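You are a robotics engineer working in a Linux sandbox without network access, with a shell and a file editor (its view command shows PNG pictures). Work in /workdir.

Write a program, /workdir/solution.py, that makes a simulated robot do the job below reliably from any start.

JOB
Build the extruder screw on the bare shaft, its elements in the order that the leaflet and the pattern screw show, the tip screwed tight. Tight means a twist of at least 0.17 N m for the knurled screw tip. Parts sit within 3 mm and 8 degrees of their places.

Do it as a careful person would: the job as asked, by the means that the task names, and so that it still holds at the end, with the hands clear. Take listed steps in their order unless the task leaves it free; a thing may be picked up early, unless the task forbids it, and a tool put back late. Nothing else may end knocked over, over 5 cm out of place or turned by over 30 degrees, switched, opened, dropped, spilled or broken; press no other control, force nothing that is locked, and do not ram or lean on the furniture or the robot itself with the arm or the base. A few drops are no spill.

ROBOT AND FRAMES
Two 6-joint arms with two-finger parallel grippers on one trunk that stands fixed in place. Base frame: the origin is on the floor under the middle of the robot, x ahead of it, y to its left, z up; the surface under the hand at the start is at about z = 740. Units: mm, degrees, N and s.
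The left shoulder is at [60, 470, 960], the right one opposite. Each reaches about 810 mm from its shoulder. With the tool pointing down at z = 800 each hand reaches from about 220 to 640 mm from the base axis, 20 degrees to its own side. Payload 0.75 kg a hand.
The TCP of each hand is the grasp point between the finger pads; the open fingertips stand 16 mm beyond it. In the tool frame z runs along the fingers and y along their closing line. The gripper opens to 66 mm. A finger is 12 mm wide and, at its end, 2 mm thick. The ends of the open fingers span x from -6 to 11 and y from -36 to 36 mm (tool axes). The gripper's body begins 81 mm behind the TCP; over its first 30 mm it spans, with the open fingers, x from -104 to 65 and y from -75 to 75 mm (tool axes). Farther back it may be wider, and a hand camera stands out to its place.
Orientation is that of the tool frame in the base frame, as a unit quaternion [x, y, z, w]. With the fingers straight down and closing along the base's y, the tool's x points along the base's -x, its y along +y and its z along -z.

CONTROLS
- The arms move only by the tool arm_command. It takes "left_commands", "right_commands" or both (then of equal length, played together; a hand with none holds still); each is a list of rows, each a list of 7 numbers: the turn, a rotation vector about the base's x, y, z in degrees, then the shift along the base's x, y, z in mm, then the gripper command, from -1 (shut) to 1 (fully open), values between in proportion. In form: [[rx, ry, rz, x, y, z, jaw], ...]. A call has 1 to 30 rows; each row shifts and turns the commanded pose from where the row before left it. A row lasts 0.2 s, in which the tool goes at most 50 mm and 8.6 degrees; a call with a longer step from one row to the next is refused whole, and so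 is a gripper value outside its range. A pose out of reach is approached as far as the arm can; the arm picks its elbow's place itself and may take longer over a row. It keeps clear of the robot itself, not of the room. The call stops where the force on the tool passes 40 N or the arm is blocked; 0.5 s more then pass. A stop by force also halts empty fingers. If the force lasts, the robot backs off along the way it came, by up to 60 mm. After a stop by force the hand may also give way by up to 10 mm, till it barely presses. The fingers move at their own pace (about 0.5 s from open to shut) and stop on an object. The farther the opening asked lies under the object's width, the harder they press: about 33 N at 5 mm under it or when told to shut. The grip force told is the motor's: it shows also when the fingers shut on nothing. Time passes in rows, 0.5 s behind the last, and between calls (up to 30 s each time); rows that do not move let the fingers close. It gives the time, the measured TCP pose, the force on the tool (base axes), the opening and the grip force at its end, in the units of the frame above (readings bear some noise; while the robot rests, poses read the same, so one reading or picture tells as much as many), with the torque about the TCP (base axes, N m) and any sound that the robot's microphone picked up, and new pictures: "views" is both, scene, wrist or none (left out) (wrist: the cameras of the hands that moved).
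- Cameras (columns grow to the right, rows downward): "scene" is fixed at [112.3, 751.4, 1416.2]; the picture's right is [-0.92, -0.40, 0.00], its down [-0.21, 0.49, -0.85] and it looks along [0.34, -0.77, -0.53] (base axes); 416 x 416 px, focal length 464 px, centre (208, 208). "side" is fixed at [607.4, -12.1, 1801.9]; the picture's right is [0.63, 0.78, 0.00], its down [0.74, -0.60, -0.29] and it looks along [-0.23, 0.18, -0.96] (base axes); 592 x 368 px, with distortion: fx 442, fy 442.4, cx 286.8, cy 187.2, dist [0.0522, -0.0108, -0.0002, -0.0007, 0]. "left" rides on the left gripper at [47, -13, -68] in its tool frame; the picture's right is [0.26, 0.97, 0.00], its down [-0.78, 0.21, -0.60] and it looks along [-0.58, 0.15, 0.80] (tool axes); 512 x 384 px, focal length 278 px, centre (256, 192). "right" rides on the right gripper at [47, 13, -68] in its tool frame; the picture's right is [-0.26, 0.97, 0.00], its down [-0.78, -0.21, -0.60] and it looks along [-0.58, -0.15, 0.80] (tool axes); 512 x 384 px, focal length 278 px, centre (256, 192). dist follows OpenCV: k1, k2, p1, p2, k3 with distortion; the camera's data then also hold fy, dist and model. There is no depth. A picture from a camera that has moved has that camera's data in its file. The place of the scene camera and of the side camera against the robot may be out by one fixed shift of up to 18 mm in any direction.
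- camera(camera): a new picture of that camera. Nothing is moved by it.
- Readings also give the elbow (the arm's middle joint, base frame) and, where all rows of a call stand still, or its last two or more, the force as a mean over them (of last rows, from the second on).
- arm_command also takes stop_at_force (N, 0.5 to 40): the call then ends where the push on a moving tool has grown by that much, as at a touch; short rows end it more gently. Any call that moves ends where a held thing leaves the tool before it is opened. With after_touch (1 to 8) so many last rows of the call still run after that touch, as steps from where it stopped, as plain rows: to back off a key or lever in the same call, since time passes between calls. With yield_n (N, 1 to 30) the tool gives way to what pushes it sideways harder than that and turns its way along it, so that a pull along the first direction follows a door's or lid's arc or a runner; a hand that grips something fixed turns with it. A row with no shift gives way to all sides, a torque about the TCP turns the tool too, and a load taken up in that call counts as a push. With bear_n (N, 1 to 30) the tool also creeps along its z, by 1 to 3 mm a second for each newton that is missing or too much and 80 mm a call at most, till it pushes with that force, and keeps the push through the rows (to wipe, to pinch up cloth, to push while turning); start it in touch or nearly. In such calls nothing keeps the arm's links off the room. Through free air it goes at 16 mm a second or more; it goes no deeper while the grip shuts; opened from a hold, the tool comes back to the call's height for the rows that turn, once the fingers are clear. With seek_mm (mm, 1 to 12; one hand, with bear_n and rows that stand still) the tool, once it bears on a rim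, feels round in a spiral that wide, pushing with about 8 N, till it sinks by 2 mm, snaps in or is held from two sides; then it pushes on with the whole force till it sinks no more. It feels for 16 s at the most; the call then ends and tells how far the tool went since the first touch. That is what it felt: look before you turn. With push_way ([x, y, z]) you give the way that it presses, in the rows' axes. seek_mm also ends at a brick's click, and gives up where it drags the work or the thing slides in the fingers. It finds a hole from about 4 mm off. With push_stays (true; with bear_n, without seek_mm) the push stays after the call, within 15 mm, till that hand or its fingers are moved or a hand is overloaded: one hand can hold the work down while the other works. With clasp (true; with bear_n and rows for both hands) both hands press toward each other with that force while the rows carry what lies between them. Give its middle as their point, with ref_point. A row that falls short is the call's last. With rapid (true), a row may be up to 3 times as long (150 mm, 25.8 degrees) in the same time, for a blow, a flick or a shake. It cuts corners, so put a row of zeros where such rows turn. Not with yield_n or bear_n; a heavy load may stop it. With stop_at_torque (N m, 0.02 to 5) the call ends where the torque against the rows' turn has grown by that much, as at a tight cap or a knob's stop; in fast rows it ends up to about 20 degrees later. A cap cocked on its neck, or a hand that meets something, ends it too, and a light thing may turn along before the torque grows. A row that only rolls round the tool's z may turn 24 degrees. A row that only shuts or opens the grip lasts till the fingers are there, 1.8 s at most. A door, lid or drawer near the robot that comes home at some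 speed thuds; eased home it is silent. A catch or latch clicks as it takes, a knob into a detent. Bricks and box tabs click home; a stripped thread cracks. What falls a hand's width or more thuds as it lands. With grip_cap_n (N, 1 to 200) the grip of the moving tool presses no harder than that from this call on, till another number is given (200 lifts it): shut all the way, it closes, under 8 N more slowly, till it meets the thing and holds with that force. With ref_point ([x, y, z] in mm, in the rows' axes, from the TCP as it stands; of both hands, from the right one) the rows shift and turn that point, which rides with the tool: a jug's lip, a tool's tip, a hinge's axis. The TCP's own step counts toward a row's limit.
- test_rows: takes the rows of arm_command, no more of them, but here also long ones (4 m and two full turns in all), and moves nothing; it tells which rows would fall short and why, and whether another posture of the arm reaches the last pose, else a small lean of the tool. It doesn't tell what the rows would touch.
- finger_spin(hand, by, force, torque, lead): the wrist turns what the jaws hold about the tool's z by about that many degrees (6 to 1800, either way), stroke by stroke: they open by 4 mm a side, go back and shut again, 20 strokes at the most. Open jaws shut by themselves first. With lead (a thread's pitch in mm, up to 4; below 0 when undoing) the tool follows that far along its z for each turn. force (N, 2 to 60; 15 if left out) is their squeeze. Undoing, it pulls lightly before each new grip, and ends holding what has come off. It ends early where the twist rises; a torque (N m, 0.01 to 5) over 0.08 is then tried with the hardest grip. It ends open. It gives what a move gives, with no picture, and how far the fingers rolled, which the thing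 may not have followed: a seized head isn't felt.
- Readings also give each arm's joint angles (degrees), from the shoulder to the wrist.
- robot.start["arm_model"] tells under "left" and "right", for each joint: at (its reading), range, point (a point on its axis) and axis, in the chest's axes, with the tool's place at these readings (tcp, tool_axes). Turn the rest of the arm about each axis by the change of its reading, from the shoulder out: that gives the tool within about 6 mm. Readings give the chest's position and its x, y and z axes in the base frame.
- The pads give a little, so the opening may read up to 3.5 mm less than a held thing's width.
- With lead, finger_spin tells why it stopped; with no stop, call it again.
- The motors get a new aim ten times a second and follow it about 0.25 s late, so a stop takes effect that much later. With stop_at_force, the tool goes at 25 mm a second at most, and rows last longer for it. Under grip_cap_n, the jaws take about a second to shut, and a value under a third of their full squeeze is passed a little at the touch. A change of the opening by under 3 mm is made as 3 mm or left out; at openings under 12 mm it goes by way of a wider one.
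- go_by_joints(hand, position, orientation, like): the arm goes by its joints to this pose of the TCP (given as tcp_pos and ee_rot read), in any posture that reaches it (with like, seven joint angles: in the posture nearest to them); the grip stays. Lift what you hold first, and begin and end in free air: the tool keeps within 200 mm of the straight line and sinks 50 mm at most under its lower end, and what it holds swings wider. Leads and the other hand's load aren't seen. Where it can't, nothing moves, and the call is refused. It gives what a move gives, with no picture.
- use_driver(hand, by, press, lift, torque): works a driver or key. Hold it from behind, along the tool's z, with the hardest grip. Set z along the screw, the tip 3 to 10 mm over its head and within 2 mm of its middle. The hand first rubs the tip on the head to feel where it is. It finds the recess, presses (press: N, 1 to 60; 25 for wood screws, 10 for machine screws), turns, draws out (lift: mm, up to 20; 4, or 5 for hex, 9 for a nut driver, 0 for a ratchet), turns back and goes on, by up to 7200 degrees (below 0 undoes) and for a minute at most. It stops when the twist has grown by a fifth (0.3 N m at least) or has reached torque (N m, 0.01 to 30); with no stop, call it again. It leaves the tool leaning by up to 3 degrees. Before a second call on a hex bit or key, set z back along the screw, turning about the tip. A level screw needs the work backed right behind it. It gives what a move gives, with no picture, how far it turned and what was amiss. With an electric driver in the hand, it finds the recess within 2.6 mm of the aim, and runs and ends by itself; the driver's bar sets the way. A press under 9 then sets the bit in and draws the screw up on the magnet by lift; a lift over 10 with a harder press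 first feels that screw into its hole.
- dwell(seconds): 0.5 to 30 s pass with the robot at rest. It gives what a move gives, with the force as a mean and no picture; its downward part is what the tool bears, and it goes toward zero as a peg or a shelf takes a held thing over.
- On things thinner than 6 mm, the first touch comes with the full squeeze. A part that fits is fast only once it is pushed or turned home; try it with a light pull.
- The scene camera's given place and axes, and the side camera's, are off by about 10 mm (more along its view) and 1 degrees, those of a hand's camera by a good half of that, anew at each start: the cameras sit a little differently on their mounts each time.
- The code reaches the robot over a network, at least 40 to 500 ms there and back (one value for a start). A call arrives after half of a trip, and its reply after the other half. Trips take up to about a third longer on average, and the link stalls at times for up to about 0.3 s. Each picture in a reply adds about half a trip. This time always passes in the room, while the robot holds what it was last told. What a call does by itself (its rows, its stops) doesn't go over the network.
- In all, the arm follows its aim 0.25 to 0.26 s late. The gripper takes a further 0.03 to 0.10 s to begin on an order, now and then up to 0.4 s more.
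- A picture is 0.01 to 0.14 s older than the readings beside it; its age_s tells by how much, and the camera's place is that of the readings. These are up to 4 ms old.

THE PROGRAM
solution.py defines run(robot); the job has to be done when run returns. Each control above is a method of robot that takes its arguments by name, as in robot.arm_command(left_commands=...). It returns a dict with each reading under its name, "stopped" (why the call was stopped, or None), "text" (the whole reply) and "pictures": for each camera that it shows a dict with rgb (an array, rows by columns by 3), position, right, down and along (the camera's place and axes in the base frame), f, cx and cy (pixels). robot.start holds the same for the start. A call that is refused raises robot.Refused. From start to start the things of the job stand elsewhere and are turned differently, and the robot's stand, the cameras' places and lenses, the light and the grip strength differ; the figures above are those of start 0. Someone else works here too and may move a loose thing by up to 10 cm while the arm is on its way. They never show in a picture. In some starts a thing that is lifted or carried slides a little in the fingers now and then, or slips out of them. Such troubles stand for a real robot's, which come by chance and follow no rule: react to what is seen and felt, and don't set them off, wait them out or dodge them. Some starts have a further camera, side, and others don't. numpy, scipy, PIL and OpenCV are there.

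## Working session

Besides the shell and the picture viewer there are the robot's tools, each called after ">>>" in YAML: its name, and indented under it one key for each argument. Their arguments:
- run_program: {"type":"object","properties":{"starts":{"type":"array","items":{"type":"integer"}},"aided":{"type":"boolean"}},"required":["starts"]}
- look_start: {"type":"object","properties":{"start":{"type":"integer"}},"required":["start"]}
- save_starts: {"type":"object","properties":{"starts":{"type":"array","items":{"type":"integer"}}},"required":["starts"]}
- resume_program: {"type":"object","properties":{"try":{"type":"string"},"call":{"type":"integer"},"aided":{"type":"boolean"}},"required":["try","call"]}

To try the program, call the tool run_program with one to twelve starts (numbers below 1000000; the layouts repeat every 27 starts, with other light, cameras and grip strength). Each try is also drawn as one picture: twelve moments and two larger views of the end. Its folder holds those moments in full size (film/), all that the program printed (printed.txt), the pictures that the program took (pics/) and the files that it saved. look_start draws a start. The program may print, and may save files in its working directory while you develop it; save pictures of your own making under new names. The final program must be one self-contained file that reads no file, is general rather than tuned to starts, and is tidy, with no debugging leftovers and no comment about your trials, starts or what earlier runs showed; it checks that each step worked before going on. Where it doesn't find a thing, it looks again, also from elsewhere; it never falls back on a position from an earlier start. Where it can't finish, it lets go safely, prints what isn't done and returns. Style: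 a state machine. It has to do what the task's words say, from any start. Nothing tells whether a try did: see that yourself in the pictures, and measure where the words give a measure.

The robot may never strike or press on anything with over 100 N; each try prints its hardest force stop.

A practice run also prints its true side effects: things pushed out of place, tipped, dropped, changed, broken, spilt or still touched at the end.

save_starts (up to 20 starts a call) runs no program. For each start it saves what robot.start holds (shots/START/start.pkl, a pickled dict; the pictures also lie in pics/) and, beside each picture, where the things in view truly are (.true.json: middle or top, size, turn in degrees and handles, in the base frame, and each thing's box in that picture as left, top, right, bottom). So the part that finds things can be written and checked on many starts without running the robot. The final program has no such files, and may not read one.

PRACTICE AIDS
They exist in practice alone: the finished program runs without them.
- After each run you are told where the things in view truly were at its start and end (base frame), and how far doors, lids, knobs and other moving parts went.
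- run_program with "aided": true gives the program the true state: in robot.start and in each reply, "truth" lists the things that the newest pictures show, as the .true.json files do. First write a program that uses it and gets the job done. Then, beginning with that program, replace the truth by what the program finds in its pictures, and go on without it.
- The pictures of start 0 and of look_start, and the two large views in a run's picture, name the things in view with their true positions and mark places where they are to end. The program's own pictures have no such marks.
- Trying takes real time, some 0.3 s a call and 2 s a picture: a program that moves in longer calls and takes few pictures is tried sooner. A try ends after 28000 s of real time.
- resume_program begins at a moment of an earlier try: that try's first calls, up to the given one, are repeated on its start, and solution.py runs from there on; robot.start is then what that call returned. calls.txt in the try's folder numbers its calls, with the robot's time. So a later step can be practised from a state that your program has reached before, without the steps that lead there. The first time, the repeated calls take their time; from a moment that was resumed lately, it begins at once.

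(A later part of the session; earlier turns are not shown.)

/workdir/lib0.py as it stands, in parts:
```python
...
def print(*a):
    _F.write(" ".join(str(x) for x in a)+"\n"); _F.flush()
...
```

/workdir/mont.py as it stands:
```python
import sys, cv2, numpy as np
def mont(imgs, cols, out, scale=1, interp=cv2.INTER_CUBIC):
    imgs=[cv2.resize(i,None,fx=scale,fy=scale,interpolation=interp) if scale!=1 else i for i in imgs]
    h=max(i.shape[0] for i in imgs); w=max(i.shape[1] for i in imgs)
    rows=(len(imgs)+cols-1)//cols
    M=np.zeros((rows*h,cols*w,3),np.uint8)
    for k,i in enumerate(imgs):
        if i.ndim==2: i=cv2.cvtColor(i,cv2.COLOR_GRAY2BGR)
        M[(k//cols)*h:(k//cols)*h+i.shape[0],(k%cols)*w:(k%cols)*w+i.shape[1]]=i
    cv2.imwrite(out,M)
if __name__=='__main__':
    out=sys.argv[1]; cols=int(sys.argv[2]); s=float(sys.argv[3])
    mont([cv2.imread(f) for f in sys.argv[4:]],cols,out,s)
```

```bash
cd /workdir && cat vis.py && cat t1.py
```

```text
import numpy as np, cv2
from scipy.spatial.transform import Rotation as Rot

def turn(v):
    return Rot.from_rotvec(np.radians(v)).as_matrix()
def rz(a): return turn([0,0,a])
def unit(v): return v/np.maximum(np.linalg.norm(v,axis=-1,keepdims=True),1e-12)

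def lobes(theta, outer=12.5, root=7.8):
    a=np.abs((theta+np.pi/2)%np.pi-np.pi/2)
    c=outer+root; flank=2*np.arccos(c/(2*outer)); crest=np.pi/2-flank
    phi=np.clip(np.pi/2-crest/2-a,0,flank)
    return np.sqrt(c*c-(outer*np.sin(phi))**2)-outer*np.cos(phi)
def flatted(theta, radius, half):
    return np.minimum(radius, half/np.maximum(np.abs(np.sin(theta)),1e-6))

class Solid:
    """stack of slices (z0,z1,radius(theta,z))"""
    def __init__(s, slices, bore=None, rims=None, nth=72, dz=1.5):
        s.z0=min(a[0] for a in slices); s.z1=max(a[1] for a in slices)
        th=np.radians(np.arange(360)); zs=np.arange(s.z0+0.125,s.z1,0.25)
        s.table=np.zeros((len(zs),360))
        s.skins=[]; rp=[]; rt=[]; tag=[]
        t=np.arange(nth)*2*np.pi/nth
        def ring(f,z,t):
            r=f(t,z)+0*t
            return np.stack([r*np.cos(t),r*np.sin(t),z+0*r],-1)
        def rim(f,z,k):
            fine=ring(f,z,np.radians(np.arange(0,360.1,0.5)))
            run=np.r_[0,np.cumsum(np.linalg.norm(np.diff(fine,axis=0),axis=1))]
            if run[-1]<3: return
            n=int(min(80,max(24,run[-1]/0.9)))
            i=np.searchsorted(run,(np.arange(n)+.5)*run[-1]/n).clip(1,len(fine)-2)
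            rp.append(fine[i]); rt.append(unit(fine[i+1]-fine[i-1])); tag.append(np.full(n,k))
        for z0,z1,f,*ends in slices:
            m=(zs>=z0)&(zs<z1)
            s.table[m]=f(th[None,:],zs[m][:,None])
            n=int(min(40,max(2,(z1-z0)/dz))); z=(z0+(np.arange(n)+.5)*(z1-z0)/n)[:,None]
            P=ring(f,z,t[None,:]+0*z)
            N=unit(np.cross(ring(f,z,t[None,:]+0.01+0*z)-ring(f,z,t[None,:]-0.01+0*z),ring(f,z+0.02,t[None,:]+0*z)-ring(f,z-0.02,t[None,:]+0*z)))
            s.skins.append((P,N))
            e=ends[0] if ends else (1,1)
            if e[0]: rim(f,z0,1)
            if e[1]: rim(f,z1,2 if z1==s.z1 else 1)
        s.hole=np.zeros(360)
        if bore:
            s.hole=flatted(th,*bore[:2])
            c=bore[2]
            rim(lambda t,z:flatted(t,bore[0]+c,bore[1]+c),s.z1,3)
            rim(lambda t,z:flatted(t,bore[0],bore[1]),s.z0+c,4)
        s.rp=np.concatenate(rp); s.rt=np.concatenate(rt); s.tag=np.concatenate(tag)
        s.reach=2*s.table.max()
    def inside(s,P,slack=0.25):
        i=np.floor((P[...,2]-s.z0)*4).astype(int); ok=(i>=0)&(i<len(s.table))
        j=np.rint(np.degrees(np.arctan2(P[...,1],P[...,0]))).astype(int)%360
        r=np.hypot(P[...,0],P[...,1])
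        return ok&(r<s.table[i.clip(0,len(s.table)-1),j]-slack)&(r>s.hole[j]+slack*(s.hole[j]>0)-1e-9)
    def hides(s,P,eye,far=None):
        d=unit(eye-P); t=np.linspace(0.6,far or 1.5*s.reach,40)
        return s.inside(P[:,None]+d[:,None]*t[None,:,None]).any(1)
    def edges(s,eye):
        P=[s.rp]; N=[unit(np.cross(s.rt,s.rp-eye))]; T=[s.tag]
        for p,n in s.skins:
            g=np.einsum('ijk,ijk->ij',n,unit(p-eye))
            for a,b in (((slice(None),slice(None)),None),):
                g2=np.roll(g,-1,1); m=g*g2<0; w=(g[m]/(g[m]-g2[m]))[:,None]
                P.append(p[m]*(1-w)+np.roll(p,-1,1)[m]*w); N.append(unit(n[m]*(1-w)+np.roll(n,-1,1)[m]*w)); T.append(np.zeros(m.sum(),int))
            m=g[:-1]*g[1:]<0; w=(g[:-1][m]/(g[:-1][m]-g[1:][m]))[:,None]
            P.append(p[:-1][m]*(1-w)+p[1:][m]*w); N.append(unit(n[:-1][m]*(1-w)+n[1:][m]*w)); T.append(np.zeros(m.sum(),int))
        P,N,T=np.concatenate(P),np.concatenate(N),np.concatenate(T)
        k=~s.hides(P,eye)
        return P[k],N[k],T[k]

def models(root=7.8,outer=12.5,bore=(5.5,4.3,0.6),kroot=7.8):
    M={}
    for name,h,k in (('feed',24,1),('metering',16,1),('reverse',12,-1)):
        M[name]=Solid([(0,h,lambda t,z,h=h,k=k:lobes(t-k*np.pi*z/h,outer,root))],bore,dz=h/14)
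    M['kneading']=Solid([(4*i,4*i+4,lambda t,z,i=i:lobes(t-i*np.pi/4,outer,kroot)+0*z) for i in range(5)],bore)
    def teeth(t,z):
        a=np.abs((t+np.pi/8)%(np.pi/4)-np.pi/8)
        return np.interp(np.degrees(a),[0,6.5,13,22.5],[outer,outer,8.3,8.3])+0*z
    M['mixer']=Solid([(0,5,teeth),(5,9,lambda t,z:8.3+0*t+0*z,(0,0)),(9,14,teeth)],bore,nth=144,dz=2.5)
    return M

class View:
    def __init__(s,pic):
        s.rgb=pic['rgb']; s.f=pic['f']; s.c=np.array([pic['cx']-.5,pic['cy']-.5])
        u,_,vt=np.linalg.svd(np.array([pic['right'],pic['down'],pic['along']],float).T)
        s.R=u@vt; s.p=np.array(pic['position'],float)
        s.log=cv2.GaussianBlur(np.log(s.rgb.astype(np.float32)+18),(0,0),0.7)
        s.gx=cv2.Scharr(s.log,-1,1,0)/32; s.gy=cv2.Scharr(s.log,-1,0,1)/32
        s.h,s.w=s.rgb.shape[:2]
        s.free=np.ones((s.h,s.w),np.float32); s.free[:2]=s.free[-2:]=0; s.free[:,:2]=s.free[:,-2:]=0
        s._maps=None
    def project(s,P):
        Q=(np.asarray(P,float)-s.p)@s.R
        return Q[...,:2]/np.maximum(Q[...,2:],1.0)*s.f+s.c
    def ray(s,uv):
        uv=np.asarray(uv,float)
        return np.concatenate([(uv-s.c)/s.f,np.ones(uv.shape[:-1]+(1,))],-1)@s.R.T
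    def on_plane(s,uv,z):
        r=s.ray(uv); return s.p+r*((z-s.p[2])/r[...,2:])
    def sample(s,img,uv):
        uv=uv.astype(np.float32)
        return cv2.remap(img,uv[...,0],uv[...,1],cv2.INTER_LINEAR,borderMode=cv2.BORDER_CONSTANT,borderValue=0)
    def strength(s,uv,n):
        gx,gy=s.sample(s.gx,uv),s.sample(s.gy,uv)
        nx,ny=n[:,None,0:1],n[:,None,1:2]
        a=np.sqrt(((gx*nx+gy*ny)**2).mean(-1)); b=np.sqrt(((gx*ny-gy*nx)**2).mean(-1))
        return a,b
    def maps(s):
        if s._maps is None:
            s._maps=[]
            tot=(s.gx**2+s.gy**2).mean(-1)
            for k in range(12):
                a=k*np.pi/12; q=((s.gx*np.float32(np.cos(a))+s.gy*np.float32(np.sin(a)))**2).mean(-1)
                m=np.sqrt(q); e=m/(m+0.025)*(q/(tot+1e-9))**2
                s._maps.append((e-cv2.blur(e,(9,9)))*s.free)
            s._maps=np.array(s._maps,np.float32)
        return s._maps
    def outline(s,solid,R,p):
        P,N,T=solid.edges((s.p-p)@R)
        P=P@R.T+p; n=unit((N@R.T@s.R)[:,:2])
        return P,s.project(P),n,T
    def search(s,uv,n,reach):
        maps=s.maps(); b=np.rint(np.arctan2(n[:,1],n[:,0])/np.pi*12).astype(int)%12
        q=np.rint(uv).astype(int); acc=np.zeros((2*reach+1,2*reach+1),np.float32)
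        for (u,v),k in zip(q,b):
            u0,v0,u1,v1=max(u-reach,0),max(v-reach,0),min(u+reach+1,s.w),min(v+reach+1,s.h)
            if u1>u0 and v1>v0: acc[v0-v+reach:v1-v+reach,u0-u+reach:u1-u+reach]+=maps[k,v0:v1,u0:u1]
        return acc/max(len(q),1)
    def match(s,uv,n,reach):
        """signed offset to best edge along n, and its weight"""
        t=np.arange(-reach-.5,reach+.51,0.5)
        q=uv[:,None]+n[:,None]*t[None,:,None]
        a,b=s.strength(q,n)
        free=s.sample(s.free,q)>0.99
        peak=(a[:,1:-1]>=a[:,:-2])&(a[:,1:-1]>a[:,2:])&free[:,1:-1]
        m=a[:,1:-1]; e=m/(m+0.025)*(m*m/(m*m+b[:,1:-1]**2+1e-9))**3*peak
        i=np.argmax(e*np.exp(-0.5*(t[1:-1]/(0.7*reach))**2),1); r=np.arange(len(i))
        l,c,h=a[r,i],a[r,i+1],a[r,i+2]
        off=t[i+1]+0.25*np.clip((l-h)/np.minimum(l-2*c+h,-1e-9),-2,2)
        return off,e[r,i],free[:,len(t)//2]

def jac(view,P,n,pivot):
    """d(pixel along n)/d(rotation about pivot in degrees, shift)"""
    Q=(P-view.p)@view.R
    g=np.c_[n,-(n*Q[:,:2]).sum(1)/Q[:,2]]*(view.f/Q[:,2:])@view.R.T
    return np.c_[np.cross(P-pivot,g)*np.pi/180,g]

def draw(view,items,scale=3,box=None,norm=True):
    im=view.rgb[...,::-1].astype(np.float32)
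    x0,y0,x1,y1=box if box else (0,0,view.w,view.h)
    M=np.array([[scale,0,(0.5-x0)*scale-.5],[0,scale,(0.5-y0)*scale-.5]],np.float32)
    im=cv2.warpAffine(im,M,(int((x1-x0)*scale),int((y1-y0)*scale)),flags=cv2.INTER_CUBIC)
    if norm:
        lo,hi=np.percentile(im,0.5),np.percentile(im,99.5); im=(im-lo)/(hi-lo+1e-6)*255
    im=np.clip(im,0,255).astype(np.uint8)
    cols=[(0,0,255),(0,255,0),(255,0,255),(255,255,0),(0,255,255),(255,128,0),(255,255,255)]
    for uv,T in items:
        for q,t in zip(uv,T if np.ndim(T) else [T]*len(uv)):
            if abs(q).max()<5000: cv2.circle(im,(int(((q[0]-x0+.5)*scale-.5)*8),int(((q[1]-y0+.5)*scale-.5)*8)),8,cols[t%7],-1,cv2.LINE_AA,3)
    return im
from vis import *
from mont import mont
import pickle,time
M=models()
def cams(run):
    return [(h,r) for h,rows,k,r in pickle.load(open(f'runs/{run}/log.pkl','rb')) if rows=='camera']
A=cams('003_start0'); B=cams('004_start0')
truth=pickle.load(open('runs/003_start0/log.pkl','rb'))[0][3]['truth']
def kind(t): return [k for k in list(M)+['tip'] if k in t['name']][0]
def fit(v,solid,R,p,sig,its=(4,3,2,2,1.5,1.5)):
    R0,p0=R,p
    for reach in its:
        P,uv,n,T=v.outline(solid,R,p)
        off,w,free=v.match(uv,n,reach)
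        J=jac(v,P,n,p); x0=np.r_[np.degrees(Rot.from_matrix(R@R0.T).as_rotvec()),p-p0]; x=np.zeros(6)
        for k in range(4):
            r=off-J@x; ww=w/(1+(r/(0.35*reach))**2)**2
            x=np.linalg.solve(J.T@(J*ww[:,None])+np.diag(1/sig**2),J.T@(ww*off)-x0/sig**2)
        R=turn(x[:3])@R; p=p+x[3:]
    return R,p,(w*np.exp(-(off/0.8)**2))[free].mean()
if __name__=='__main__':
  ims=[]
  for (h,r),c in [(A[8],(443,315)),(A[9],(443,315)),(A[10],(337,249)),(A[11],(337,249)),(B[25],(366,-90)),(B[26],(366,-90)),(B[27],(403,-23)),(B[27],(366,-90)),(B[28],(403,-23)),(B[28],(366,-90)),(B[29],(258,171)),(B[30],(258,171))]:
    v=View(r['pictures'][h]); t=[t for t in truth if tuple(t['centre'][:2])==c][0]
    s=M[kind(t)]; R=rz(t['yaw']); p=np.r_[c,740.]
    t0=time.time()
    P,uv,n,T=v.outline(s,R,p); acc=v.search(uv,n,40); j,i=np.unravel_index(acc.argmax(),acc.shape)
    mid=v.project(p+[0,0,8]); p2=v.on_plane(mid+[i-40,j-40],748)-[0,0,8]
    R2,p3,sc=fit(v,s,R,p2,np.array([5,5,10,10,10,10.]))
    print(kind(t),round(float(acc.max()),2),round(sc,2),np.round(p3-p,1),np.round(np.degrees(Rot.from_matrix(R2@R.T).as_rotvec()),1),len(P),round(time.time()-t0,2))
    P,uv,n,T=v.outline(s,R2,p3); m=uv.mean(0).round(); ims.append(draw(v,[(uv,T)],5,(m[0]-44,m[1]-44,m[0]+44,m[1]+44)))
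  mont(ims,4,'tmp/a.png')
```

View /workdir/start0/pics/000_side.png

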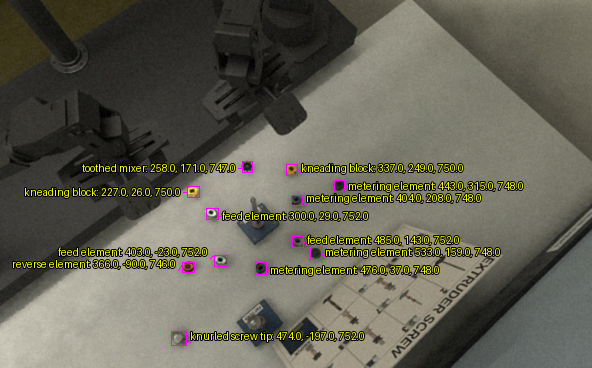

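```bash
cd /workdir && ls runs runs/004_start0 runs/004_start0/pics | head -80; cat t3.py t4.py t5.py t6.py; cat ex3.py ex4.py
```

```text
runs:
003_start0
004_start0
005_start0
006_start1
006_start2
006_start3
007_start0

runs/004_start0:
calls.txt
film
film.png
log.pkl
pics
printed.txt
solution.py

runs/004_start0/pics:
000_left.json
000_left.png
000_right.json
000_right.png
000_scene.json
000_scene.png
000_side.json
000_side.png
003_left.json
003_left.png
006_left.json
006_left.png
008_left.json
008_left.png
010_left.json
010_left.png
013_left.json
013_left.png
016_left.json
016_left.png
018_left.json
018_left.png
022_left.json
022_left.png
025_left.json
025_left.png
028_left.json
028_left.png
030_left.json
030_left.png
034_left.json
034_left.png
037_left.json
037_left.png
040_left.json
040_left.png
042_left.json
042_left.png
044_left.json
044_left.png
047_left.json
047_left.png
049_left.json
049_left.png
053_right.json
053_right.png
055_right.json
055_right.png
057_right.json
057_right.png
060_right.json
060_right.png
062_right.json
062_right.png
064_right.json
064_right.png
068_right.json
068_right.png
071_right.json
071_right.png
073_right.json
from t1 import *
from scipy.optimize import least_squares
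def nominal(h):
    s=1 if h=='left' else -1
    R=np.array([[0.256*s,0.9667,0],[-0.776,0.2055*s,-0.5965],[-0.5766,0.1527*s,0.8027]]).T
    u,_,vt=np.linalg.svd(R); return u@vt,np.array([47.2,-12.7*s,-67.9])
data=[]
for run in ['005_start0','006_start1','006_start2','006_start3']:
    L=pickle.load(open(f'runs/{run}/log.pkl','rb'))
    for h in ('left','right'):
        items=[]; last=None
        for hh,rows,k,r in L:
            if hh!=h: continue
            if rows=='camera':
                if len(items)<4: items.append((View(r['pictures'][h]),last[h+'_finger_gap']))
            else: last=r
        data.append((h,items))
for s in range(4,40):
    d=pickle.load(open(f'shots/{s}/start.pkl','rb'))
    for h in ('left','right'): data.append((h,[(View(d['pictures'][h]),66.0)]))
print([g for v,g in data[0][1]])
v=data[4][1][0][0]; v.R,v.p=nominal('left')
def tri(a,b,ga=33,gb=13):
    r1,r2=unit(v.ray(a)),unit(v.ray(b)); p1=v.p-[0,ga,0]; p2=v.p-[0,gb,0]
    t=np.linalg.lstsq(np.c_[r1,-r2],p2-p1,rcond=None)[0]; return (p1+r1*t[0]+p2+r2*t[1])/2
A=tri((350,164),(297,151)); B=tri((337,186),(287,174)); print(A,B)
def line(a,b,c,d):
    n1=np.cross(v.ray(a),v.ray(b)); n2=np.cross(v.ray(c),v.ray(d)); t=unit(np.cross(n1,n2)); return t*-np.sign(t[2])
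d1=line((350,164),(511,254),(297,151),(470,265)); d2=line((337,186),(376,383),(287,174),(304,383)); print(d1,d2)
# params: ridge 2 pts, end 2 pts, inner 2 pts
G=np.array([[[8.9,2.4,13.7],[14,13.2,-11.2]],[[7.0,0,14.6],[0.6,0,14.45]],[[-1.6,0.15,12.6],[-17.2,4.5,-30.2]]])
NS=[14,6,18]
def pts(G,gap):
    P=[];T=[]
    for s in (1,-1):
        for (a,b),n in zip(G,NS):
            t=np.linspace(0,1,n)[:,None]; P.append((a+(b-a)*t+[0,gap/2,0])*[1,s,1]); T.append(np.tile(unit(b-a)*[1,s,1],(n,1)))
    return np.concatenate(P),np.concatenate(T)
X=np.zeros((len(data),6))
def setcam(i,x):
    R,p=nominal(data[i][0])
    for v,g in data[i][1]: v.R=turn(x[:3])@R; v.p=p+x[3:]
def normals(v,P,T): return unit((np.cross(T,P-v.p)@v.R)[:,:2])
for i,(h,items) in enumerate(data):
    setcam(i,X[i]); v,g=items[0]; P,T=pts(G,g); uv=v.project(P); n=normals(v,P,T); N=len(P)//2; tgt=[]
    for sl in (slice(0,N),slice(N,None)):
        acc=v.search(uv[sl],n[sl],40); acc=cv2.GaussianBlur(acc,(0,0),1.); j,k=np.unravel_index(acc.argmax(),acc.shape); tgt.append(uv[sl][NS[0]:NS[0]+6]+[k-40,j-40])
    Pe=np.r_[P[:N][NS[0]:NS[0]+6],P[N:][NS[0]:NS[0]+6]]; tg=np.concatenate(tgt)
    def f(x): setcam(i,x); return np.r_[(v.project(Pe)-tg).ravel()/4,x[:3]/.5,x[3:]/3]
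    X[i]=least_squares(f,X[i]).x
for it,reach in enumerate([12,8,6,4,3,3,2,2,2]):
    obs=[]
    for i,(h,items) in enumerate(data):
        setcam(i,X[i]); o=[]
        for v,g in items:
            P,T=pts(G,g); uv=v.project(P); n=normals(v,P,T); off,w,free=v.match(uv,n,reach)
            w=w*free*(w>0.3)
            if g<20: w[len(P)//2*(h=='left'):][:len(P)//2][NS[0]:]=0
            o.append((uv+n*off[:,None],n,w))
        obs.append(o)
    def res(G,i,x):
        setcam(i,x); return np.concatenate([((v.project(pts(G,g)[0])-q)*n).sum(1) for (v,g),(q,n,w) in zip(data[i][1],obs[i])])
    for inner in range(3):
        n=18+6*len(data); H=np.zeros((n,n)); b=np.zeros(n); rms=[]
        for i in range(len(data)):
            r=res(G,i,X[i]); w=np.concatenate([o[2] for o in obs[i]]); w=w/(1+(r/(0.25*reach))**2)**2/0.3**2
            J=np.array([(res(G+1e-3*e.reshape(G.shape),i,X[i])-r)/1e-3 for e in np.eye(18)]+[(res(G,i,X[i]+1e-3*e)-r)/1e-3 for e in np.eye(6)]).T
            ix=np.r_[0:18,18+6*i:24+6*i]; H[np.ix_(ix,ix)]+=J.T@(J*w[:,None]); b[ix]-=J.T@(w*r)
            pr=1/np.array([.5]*3+[3]*3)**2; H[ix[18:],ix[18:]]+=pr; b[ix[18:]]-=pr*X[i]
            rms.append(np.median(np.abs(r[w>0])))
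        for k in range(3):
            t=unit(G[k,1]-G[k,0])
            for j in range(2): H[6*k+3*j:6*k+3*j+3,6*k+3*j:6*k+3*j+3]+=1e4*np.outer(t,t)+np.eye(3)
        d=np.linalg.solve(H,b); G=G+d[:18].reshape(G.shape); X=X+d[18:].reshape(-1,6)
    print(it,np.round(np.percentile(rms,[10,50,90,100]),2))
np.set_printoptions(precision=2,suppress=True,linewidth=150)
print(G); print(X[:8]); print(X.mean(0),X.std(0)); print(np.linalg.norm(X[:,3:],axis=1).round(1)); print(np.linalg.norm(X[:,:3],axis=1).round(1))
pickle.dump((G,X),open('fingers.pkl','wb'))
from t1 import *
from kin import *
np.set_printoptions(precision=2,suppress=True,linewidth=170)
G,X=pickle.load(open('fingers.pkl','rb'))
def fingermask(v,Rc,pc,gap):
    R,p=v.R,v.p; v.R,v.p=Rc,pc; m=np.zeros((v.h,v.w),np.uint8)
    for s in (1,-1):
        poly=np.array([[8.7,2,14.6],[8.5,0,14.6],[-1,0,14.4],[-25,6.7,-52],[0,60,-52],[20,60,-30],[16,17,-20]])
        cv2.fillPoly(m,[np.rint(v.project((poly+[0,gap/2,0])*[1,s,1])).astype(np.int32)],1)
    v.R,v.p=R,p; v.free*=1-cv2.dilate(m,np.ones((9,9)))
def pnp(v,objs):
    objs=[o for o in objs if ((o[2]-v.p)@v.R)[2]>30 and (np.abs(v.project(o[2])-v.c)<[280,220]).all()]
    if len(objs)<3: return None
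    R0=v.R.copy(); best=(-1,)
    for roll in range(-6,7,2):
        v.R=R0@rz(roll); acc=0
        for s,R,p in objs:
            P,uv,n,T=v.outline(s,R,p); a=v.search(uv,n,45); acc=acc+cv2.dilate(np.maximum(a,0)**2,np.ones((9,9)))
        acc=cv2.GaussianBlur(acc,(0,0),2)
        j,i=np.unravel_index(acc.argmax(),acc.shape)
        if acc.max()>best[0]: best=(acc.max(),roll,i-45,j-45)
    v.R=R0@rz(best[1]); tg=[];PP=[];W=[]
    for s,R,p in objs:
        P,uv,n,T=v.outline(s,R,p); a=v.search(uv+best[2:],n,10); j,i=np.unravel_index(a.argmax(),a.shape)
        if a.max()>0.085: PP.append(P.mean(0)); tg.append(v.project(P.mean(0))+best[2:]+[i-10,j-10]); W.append((s,R,p))
    if len(PP)<4: return None
    from scipy.optimize import least_squares
    R1,p1=v.R.copy(),v.p.copy()
    def f(x): v.R=turn(x[:3])@R1; v.p=p1+x[3:]; return np.r_[(v.project(np.array(PP))-tg).ravel(),x[:3]/5,x[3:]/15]
    x=least_squares(f,np.zeros(6),loss='soft_l1').x; x=least_squares(f,x,loss='cauchy').x; f(x)
    for reach in (2.5,2,1.5,1.5):
        O=[v.outline(*o) for o in objs]; P,uv,n=[np.concatenate([o[k] for o in O]) for k in range(3)]
        off,w,free=v.match(uv,n,reach); J=-jac(v,P,n,v.p); w=w*free; x=np.zeros(6)
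        for k in range(4):
            r=off-J@x; ww=w/(1+(r/(0.4*reach))**2)**2; H=J.T@(J*ww[:,None])+np.diag([.1]*3+[.01]*3); x=np.linalg.solve(H,J.T@(ww*off))
        v.R=turn(x[:3])@v.R; v.p=v.p+x[3:]
    return len(PP),H
if __name__=='__main__':
  out=[]
  for ri,run in enumerate(['005_start0','006_start1','006_start2','006_start3']):
    L=pickle.load(open(f'runs/{run}/log.pkl','rb')); st=pickle.load(open(f'shots/{ri}/start.pkl','rb'))
    if ri==0: L=L+pickle.load(open(f'runs/004_start0/log.pkl','rb'))+pickle.load(open(f'runs/003_start0/log.pkl','rb'))
    truth=L[0][3]['truth']; objs=[(M[kind(t)],rz(t['yaw']),np.r_[t['centre'][:2],740.]) for t in truth if kind(t) in M]
    for hi,h in enumerate(('left','right')):
        ch=Chain(st['arm_model'][h],np.array([0,0,960.])); x=X[2*ri+hi]; Rc,pc=nominal(h); Rc=turn(x[:3])@Rc; pc=pc+x[3:]
        for hh,rows,k,r in L:
            if hh!=h: continue
            if rows!='camera': last=r; continue
            v=View(r['pictures'][h]); Rn,pn=nominal(h)
            R=Rot.from_quat(last[h+'_ee_rot']).as_matrix(); p=np.array(last[h+'_tcp_pos'])
            fingermask(v,Rc,pc,last[h+'_finger_gap'])
            v.R=R@Rc; v.p=p+R@pc
            z=pnp(v,objs)
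            if z is None or z[0]<5: continue
            Rt=v.R@Rc.T; pt=v.p-Rt@pc; q=ch.ik(R,p,np.array(last[h+'_joint angles'])[[0,1,3,4,5,6]]); qt=ch.ik(Rt,pt,q)
            out.append(dict(ri=ri,h=h,q=q,R=R,p=p,Rc=v.R,pc=v.p,H=z[1],n=z[0],F=last[h+'_wrist_force'],T=last[h+'_torque']))
            if ri in (0,2): print(ri,h[0],z[0],q.round(),'dp',(pt-p).round(1),'dr',rotvec(Rt@R.T).round(1),'dq',(qt-q).round(1))
  pickle.dump(out,open('pnp.pkl','wb'))
from t1 import *
from kin import *
from scipy.optimize import least_squares
np.set_printoptions(precision=2,suppress=True,linewidth=170)
G,X=pickle.load(open('fingers.pkl','rb')); O=pickle.load(open('pnp.pkl','rb'))
for ri in range(4):
  st=pickle.load(open(f'shots/{ri}/start.pkl','rb'))
  for hi,h in enumerate(('left','right')):
    o=[a for a in O if a['ri']==ri and a['h']==h]
    ch=Chain(st['arm_model'][h],np.array([0,0,960.])); x0=X[2*ri+hi]; Rn,pn=nominal(h)
    for a in o: a['W']=np.linalg.cholesky(np.linalg.inv(np.linalg.inv(a['H'])*0.5**2+np.diag([.1]*3+[.5]*3)**2)).T
    def raw(x):
        r=[]
        for a in o:
            R,p=ch.fk(a['q']+x[:6]); Rc=R@turn(x0[:3]+x[6:9])@Rn; pc=p+R@(pn+x0[3:]+x[9:12])
            r.append(np.r_[rotvec(a['Rc']@Rc.T),a['pc']-pc])
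        return np.array(r)
    def f(x): return np.r_[np.concatenate([a['W']@r for a,r in zip(o,raw(x))]),x[:6]/4,x[6:9]/0.5,x[9:]/3]
    s=least_squares(f,np.zeros(12),loss='soft_l1'); r=raw(s.x)
    print(ri,h,len(o),s.x,'chi',round(np.sqrt((s.fun**2).mean()),2),'rms',np.median(np.abs(r),0)*1.5)
    if ri==0 and hi==0:
        for a,b in zip(o,r): print('   ',a['n'],a['q'].round(),b,np.sqrt(np.diag(np.linalg.inv(a['H'])))*.5)
from t4 import *
L=pickle.load(open(f'runs/004_start0/log.pkl','rb')); st=pickle.load(open(f'shots/0/start.pkl','rb'))
truth=L[0][3]['truth']; objs=[(M[kind(t)],rz(t['yaw']),np.r_[t['centre'][:2],740.]) for t in truth if kind(t) in M]
ch=Chain(st['arm_model']['left'],np.array([0,0,960.])); Rn,pn=nominal('left'); x=X[0]+[.15,.15,0,-1.76,0,.27]; Rc=turn(x[:3])@Rn; pc=pn+x[3:]
dq=np.array([1.4,.74,-.73,-4.45,.79,.19]); V=[]
for hh,rows,k,r in L:
    if hh!='left': continue
    if rows!='camera': last=r; continue
    v=View(r['pictures']['left']); R=Rot.from_quat(last['left_ee_rot']).as_matrix(); p=np.array(last['left_tcp_pos'])
    q=ch.ik(R,p,np.array(last['left_joint angles'])[[0,1,3,4,5,6]]); R,p=ch.fk(q+dq)
    fingermask(v,Rc,pc,last['left_finger_gap']); v.R=R@Rc; v.p=p+R@pc; V.append(v)
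V=V[:12]
for v in V:
    R,p=v.R,v.p
    z=pnp(v,objs)
    if z is None or z[0]<5 or np.linalg.norm(v.p-p)>8: v.R,v.p=R,p
    print(z and z[0],v.p-p)
    v._maps=None
pickle.dump(V,open('V0.pkl','wb'))
def rect(v,org,ex,ey,w,h,s):
    u,w_=np.meshgrid((np.arange(int(w*s))-w*s/2)/s,(np.arange(int(h*s))-h*s/2)/s)
    uv=v.project(org+u[...,None]*ex+w_[...,None]*ey); im=v.sample(v.rgb,uv)[...,::-1]
    im=np.clip(im*1.6,0,255).astype(np.uint8)
    for k in range(-200,200,10):
        cv2.line(im,(int(w*s/2+k*s),0),(int(w*s/2+k*s),14 if k else 40),(0,0,255)); cv2.line(im,(0,int(h*s/2+k*s)),(14 if k else 40,int(h*s/2+k*s)),(0,0,255))
    return im
ex,ey,ez=np.eye(3)
mont([rect(V[i],np.array([393,96,750.]),-ey,-ex,100,100,5) for i in (4,7,11)]+[rect(V[9],np.array([393,96,960.]),-ey,-ez,50,50,10),rect(V[10],np.array([393,96,960.]),unit(-ey-ex),-ez,50,50,10),rect(V[11],np.array([393,96,760.]),unit(-ey-ex),-ez,100,100,5)],3,'tmp/a.png')
def run(robot):
    A={h:Arm(robot,h) for h in ('left','right')}
    rng=np.random.default_rng(1)
    T=np.array([t['centre'] for t in robot.start['truth']]); c=T.mean(0)
    for h,sg in (('left',1),('right',-1)):
        A[h].move([330,sg*470,1100],DOWN)
    for h,sg in (('left',1),('right',-1)):
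        a=A[h]
        a.move([400,sg*400,1000],ry(20)@DOWN)
        for j in [1,0.4,-0.2,-0.7,1]:
            a.jaw=j; a.move(a.cp,hold=4); a.pic()
        a.move([400,sg*400,1100],DOWN)
        for i in range(22):
            p=np.array([rng.uniform(250,500),rng.uniform(-80,300)*sg,rng.uniform(1045,1100)])
            d=c-p; yaw=np.degrees(np.arctan2(d[1],d[0]))+rng.uniform(-30,30)
            yaw=np.clip(yaw,-sg*45-110,-sg*45+110)
            R=rz(yaw)@ry(rng.uniform(0,18))@rx(rng.uniform(-10,10))@DOWN
            if np.hypot(p[0]-60,p[1]-sg*470)>560: continue
            r=robot.test_rows(**{h+'_commands':[list(np.degrees(Rot.from_matrix(R@a.cR.T).as_rotvec()))+list(p-a.cp)+[1]]})
            if i<2: print(r)
            if 'short' in r['text'] and 'no row' not in r['text'].lower(): print(r['text']); continue
            a.move(p,R,hold=2); a.pic()
        a.move([330,sg*470,1100],DOWN)
    save()
def run(robot):
    L=Arm(robot,'left'); Rr=Arm(robot,'right')
    Rr.move([330,-400,1100],DOWN)
    rng=np.random.default_rng(0)
    for P in ([390,100,1030],[300,330,800]):
        P=np.array(P,float)
        L.move([P[0],P[1],1050],DOWN); L.move(P+[0,0,30],DOWN); L.move(P,DOWN)
        for i in range(6): L.move(L.cp,hold=1)
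        L.last=robot.dwell(seconds=5); L.move(L.cp)
        for ax in range(3):
            for s in [1]*8+[-1]*16+[1]*8:
                L.move(L.cp+np.eye(3)[ax]*s*2)
        for amp in (12,8):
            for ax in range(3):
                L.move(P+np.eye(3)[ax]*20+[0,0,20]); L.move(P)
                rows=[]; prev=np.zeros(3)
                for k in range(10):
                    a=amp*(1-k/10)*np.array([np.cos(k*2.2),np.sin(k*2.2),np.cos(k*np.pi)]); rows.append([0,0,0]+list(a-prev)+[1]); prev=a
                rows.append([0,0,0]+list(-prev)+[1]); L.send(rows); L.move(P)
        L.move([P[0],P[1],1050],DOWN)
    save()
```

```bash
cd /workdir && cat mont.py mr.py crop.py; python3 -c "
import pickle,numpy as np
s=pickle.load(open('shots/0/start.pkl','rb'))
print(s.keys())
print(s['text'])
import json
print(json.dumps(s['arm_model']))
"; cat shots/0/pics/*side.true.json | head -c 1500
```

```text
import sys, cv2, numpy as np
def mont(imgs, cols, out, scale=1, interp=cv2.INTER_CUBIC):
    imgs=[cv2.resize(i,None,fx=scale,fy=scale,interpolation=interp) if scale!=1 else i for i in imgs]
    h=max(i.shape[0] for i in imgs); w=max(i.shape[1] for i in imgs)
    rows=(len(imgs)+cols-1)//cols
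    M=np.zeros((rows*h,cols*w,3),np.uint8)
    for k,i in enumerate(imgs):
        if i.ndim==2: i=cv2.cvtColor(i,cv2.COLOR_GRAY2BGR)
        M[(k//cols)*h:(k//cols)*h+i.shape[0],(k%cols)*w:(k%cols)*w+i.shape[1]]=i
    cv2.imwrite(out,M)
if __name__=='__main__':
    out=sys.argv[1]; cols=int(sys.argv[2]); s=float(sys.argv[3])
    mont([cv2.imread(f) for f in sys.argv[4:]],cols,out,s)
import sys,cv2
from mont import mont
out=sys.argv[1]; cols=int(sys.argv[2]); s=float(sys.argv[3])
mont([cv2.imread(f)[::-1,::-1].copy() for f in sys.argv[4:]],cols,out,s)
import cv2,numpy as np
from mont import mont
def crop(f,u,v,r,size=440,rot=True,norm=True):
    im=cv2.imread(f) if isinstance(f,str) else f
    if rot: im=im[::-1,::-1]
    c=cv2.getRectSubPix(np.ascontiguousarray(im),(2*r,2*r),(u,v)).astype(np.float32)
    if norm:
        lo,hi=np.percentile(c,0.5),np.percentile(c,99.5); c=(c-lo)/(hi-lo)*255
    return cv2.resize(np.clip(c,0,255).astype(np.uint8),(size,size),interpolation=cv2.INTER_CUBIC)
dict_keys(['stopped', 'text', 'clock', 'left_tcp_pos', 'left_ee_rot', 'left_wrist_force', 'left_torque', 'left_finger_gap', 'left_grip_force', 'left_joint angles', 'left_elbow', 'right_tcp_pos', 'right_ee_rot', 'right_wrist_force', 'right_torque', 'right_finger_gap', 'right_grip_force', 'right_joint angles', 'right_elbow', 'chest position', 'chest axes', 'pictures', 'arm_model'])
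clock: 0.0
left_tcp_pos: [302.9, 182.9, 1117.4]
left_ee_rot: [0.002, 1.0, 0.005, -0.004]
left_wrist_force: [-0.3, -1.3, 0.4]
left_torque: [0.04, 0.01, 0.0]
left_finger_gap: 66.0
left_grip_force: 0.0
left_joint angles: [49.8, 5.1, 0.0, 72.6, 0.0, 103.1, 49.6]
left_elbow: [116.0, 404.2, 1253.9]
right_tcp_pos: [283.9, -52.0, 1116.6]
right_ee_rot: [-0.003, 1.0, -0.006, -0.004]
right_wrist_force: [-0.8, 1.6, 0.7]
right_torque: [-0.02, 0.05, 0.01]
right_finger_gap: 66.0
right_grip_force: 0.1
right_joint angles: [61.8, 31.6, 0.0, 32.3, 0.2, 117.0, 61.5]
right_elbow: [158.0, -287.2, 1184.1]
chest position: [-0.0, 0.0, 959.9]
chest axes: [[1.0, 0.0, 0.0], [0.0, 1.0, 0.0], [0.0, 0.0, 1.0]]
{"left": {"at": [49.76, 5.1, 0.0, 72.63, 0.04, 103.13, 49.55], "range": [[-175.0, 175.0], [-104.0, 70.0], [0.0, 0.0], [2.0, 178.0], [-175.0, 175.0], [-105.0, 126.0], [-175.0, 175.0]], "point": [[60.0, 470.0, -48.0], [60.0, 470.0, 0.0], [60.0, 470.0, 0.0], [115.6, 404.3, 293.5], [241.8, 255.2, 336.0], [304.9, 180.6, 357.2], [303.8, 181.7, 252.5]], "axis": [[0.0, 0.0, -1.0], [0.7634, 0.646, 0.0], [0.0, 0.0, 0.0], [0.7634, 0.646, 0.0], [-0.6312, 0.7459, -0.2124], [0.7635, 0.6458, -0.0007], [0.0103, -0.0111, 0.9999]], "slides": [false, false, false, false, false, false, false], "tcp": [302.9, 182.8, 157.5], "tool_axes": [[-1.0, 0.0029, 0.0095], [0.0031, 0.9999, 0.0111], [-0.0095, 0.0111, -0.9999]]}, "right": {"at": [61.76, 31.63, 0.0, 32.27, 0.16, 117.02, 61.5], "range": [[-175.0, 175.0], [-104.0, 70.0], [0.0, 0.0], [2.0, 178.0], [-175.0, 175.0], [-105.0, 126.0], [-175.0, 175.0]], "point": [[60.0, -470.0, -48.1], [60.0, -470.0, 0.0], [60.0, -470.0, 0.0], [158.4, -286.7, 224.2], [243.4, -128.5, 312.2], [285.9, -49.4, 356.2], [284.9, -50.7, 251.5]], "axis": [[0.0, 0.0, 1.0], [-0.881, 0.4732, 0.0], [0.0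, 0.0, 0.0], [-0.881, 0.4732, 0.0], [0.4249, 0.7911, 0.4399], [-0.8815, 0.4721, 0.0025], [-0.0098, -0.013, -0.9999]], "slides": [false, false, false, false, false, false, false], "tcp": [284.0, -52.0, 156.5], "tool_axes": [[-0.9999, -0.0049, 0.0091], [-0.005, 0.9999, -0.0129], [-0.009, -0.0129, -0.9999]]}}
{"time_s": 0.0, "things": [{"name": "feed element", "centre": [485.0, 143.0, 752.0], "size": [25.0, 25.0, 24.0], "yaw": -129.0, "tilt": 0, "foot_top_z": [740.0, 764.0], "box": [292, 236, 303, 247]}, {"name": "feed element", "centre": [300.0, 29.0, 752.0], "size": [25.0, 25.0, 24.0], "yaw": 28.0, "tilt": 0, "foot_top_z": [740.0, 764.0], "box": [206, 208, 218, 219]}, {"name": "metering element", "centre": [443.0, 315.0, 748.0], "size": [25.0, 25.0, 16.0], "yaw": -72.0, "tilt": 0, "foot_top_z": [740.0, 756.0], "box": [334, 180, 344, 191]}, {"name": "kneading block", "centre": [337.0, 249.0, 750.0], "size": [25.0, 25.0, 20.0], "yaw": 27.0, "tilt": 0, "foot_top_z": [740.0, 760.0], "box": [286, 164, 297, 175]}, {"name": "kneading block", "centre": [227.0, 26.0, 750.0], "size": [25.0, 25.0, 20.0], "yaw": 66.0, "tilt": 0, "foot_top_z": [740.0, 760.0], "box": [187, 186, 199, 197]}, {"name": "reverse element", "centre": [366.0, -90.0, 746.0], "size": [25.0, 25.0, 12.0], "yaw": 53.0, "tilt": 0, "foot_top_z": [740.0, 752.0], "box": [182, 262, 194, 272]}, {"name": "feed element", "centre": [403.0, -23.0, 752.0], "size": [25.0, 25.0, 24.0], "yaw": -144.0, "tilt": 0, "foot_top_z": [740.0, 764.0], "box": [214, 255, 227, 266]}, {"name": "metering element", "centre": [404.0, 208.0, 748.0], "size": [25.0, 25.0, 16.0], "yaw": -106.0, "tilt": 0, "foot_top_z": [740.0, 756.0], "box": [291, 195, 302, 205]}, {"name": "toothed mixer", "centre": [258.0, 171.0, 747.0], "size": [25.0, 25.0, 14.0],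 "yaw":
```

```bash
cd /workdir && ls runs/003_start0/pics runs/004_start0/pics | grep png | tr '\n' ' '; python3 mr.py tmp/a.png 3 1 $(ls runs/004_start0/pics/*left.png | sed -n '2,13p')
```

```text
000_left.png 000_right.png 000_scene.png 000_side.png 007_left.png 009_left.png 011_left.png 014_left.png 016_left.png 018_left.png 020_left.png 023_left.png 025_left.png 027_left.png 029_left.png 032_left.png 034_left.png 037_right.png 039_right.png 041_right.png 043_right.png 046_right.png 048_right.png 050_right.png 053_right.png 000_left.png 000_right.png 000_scene.png 000_side.png 003_left.png 006_left.png 008_left.png 010_left.png 013_left.png 016_left.png 018_left.png 022_left.png 025_left.png 028_left.png 030_left.png 034_left.png 037_left.png 040_left.png 042_left.png 044_left.png 047_left.png 049_left.png 053_right.png 055_right.png 057_right.png 060_right.png 062_right.png 064_right.png 068_right.png 071_right.png 073_right.png 075_right.png 078_right.png 084_left.png 087_left.png 
```

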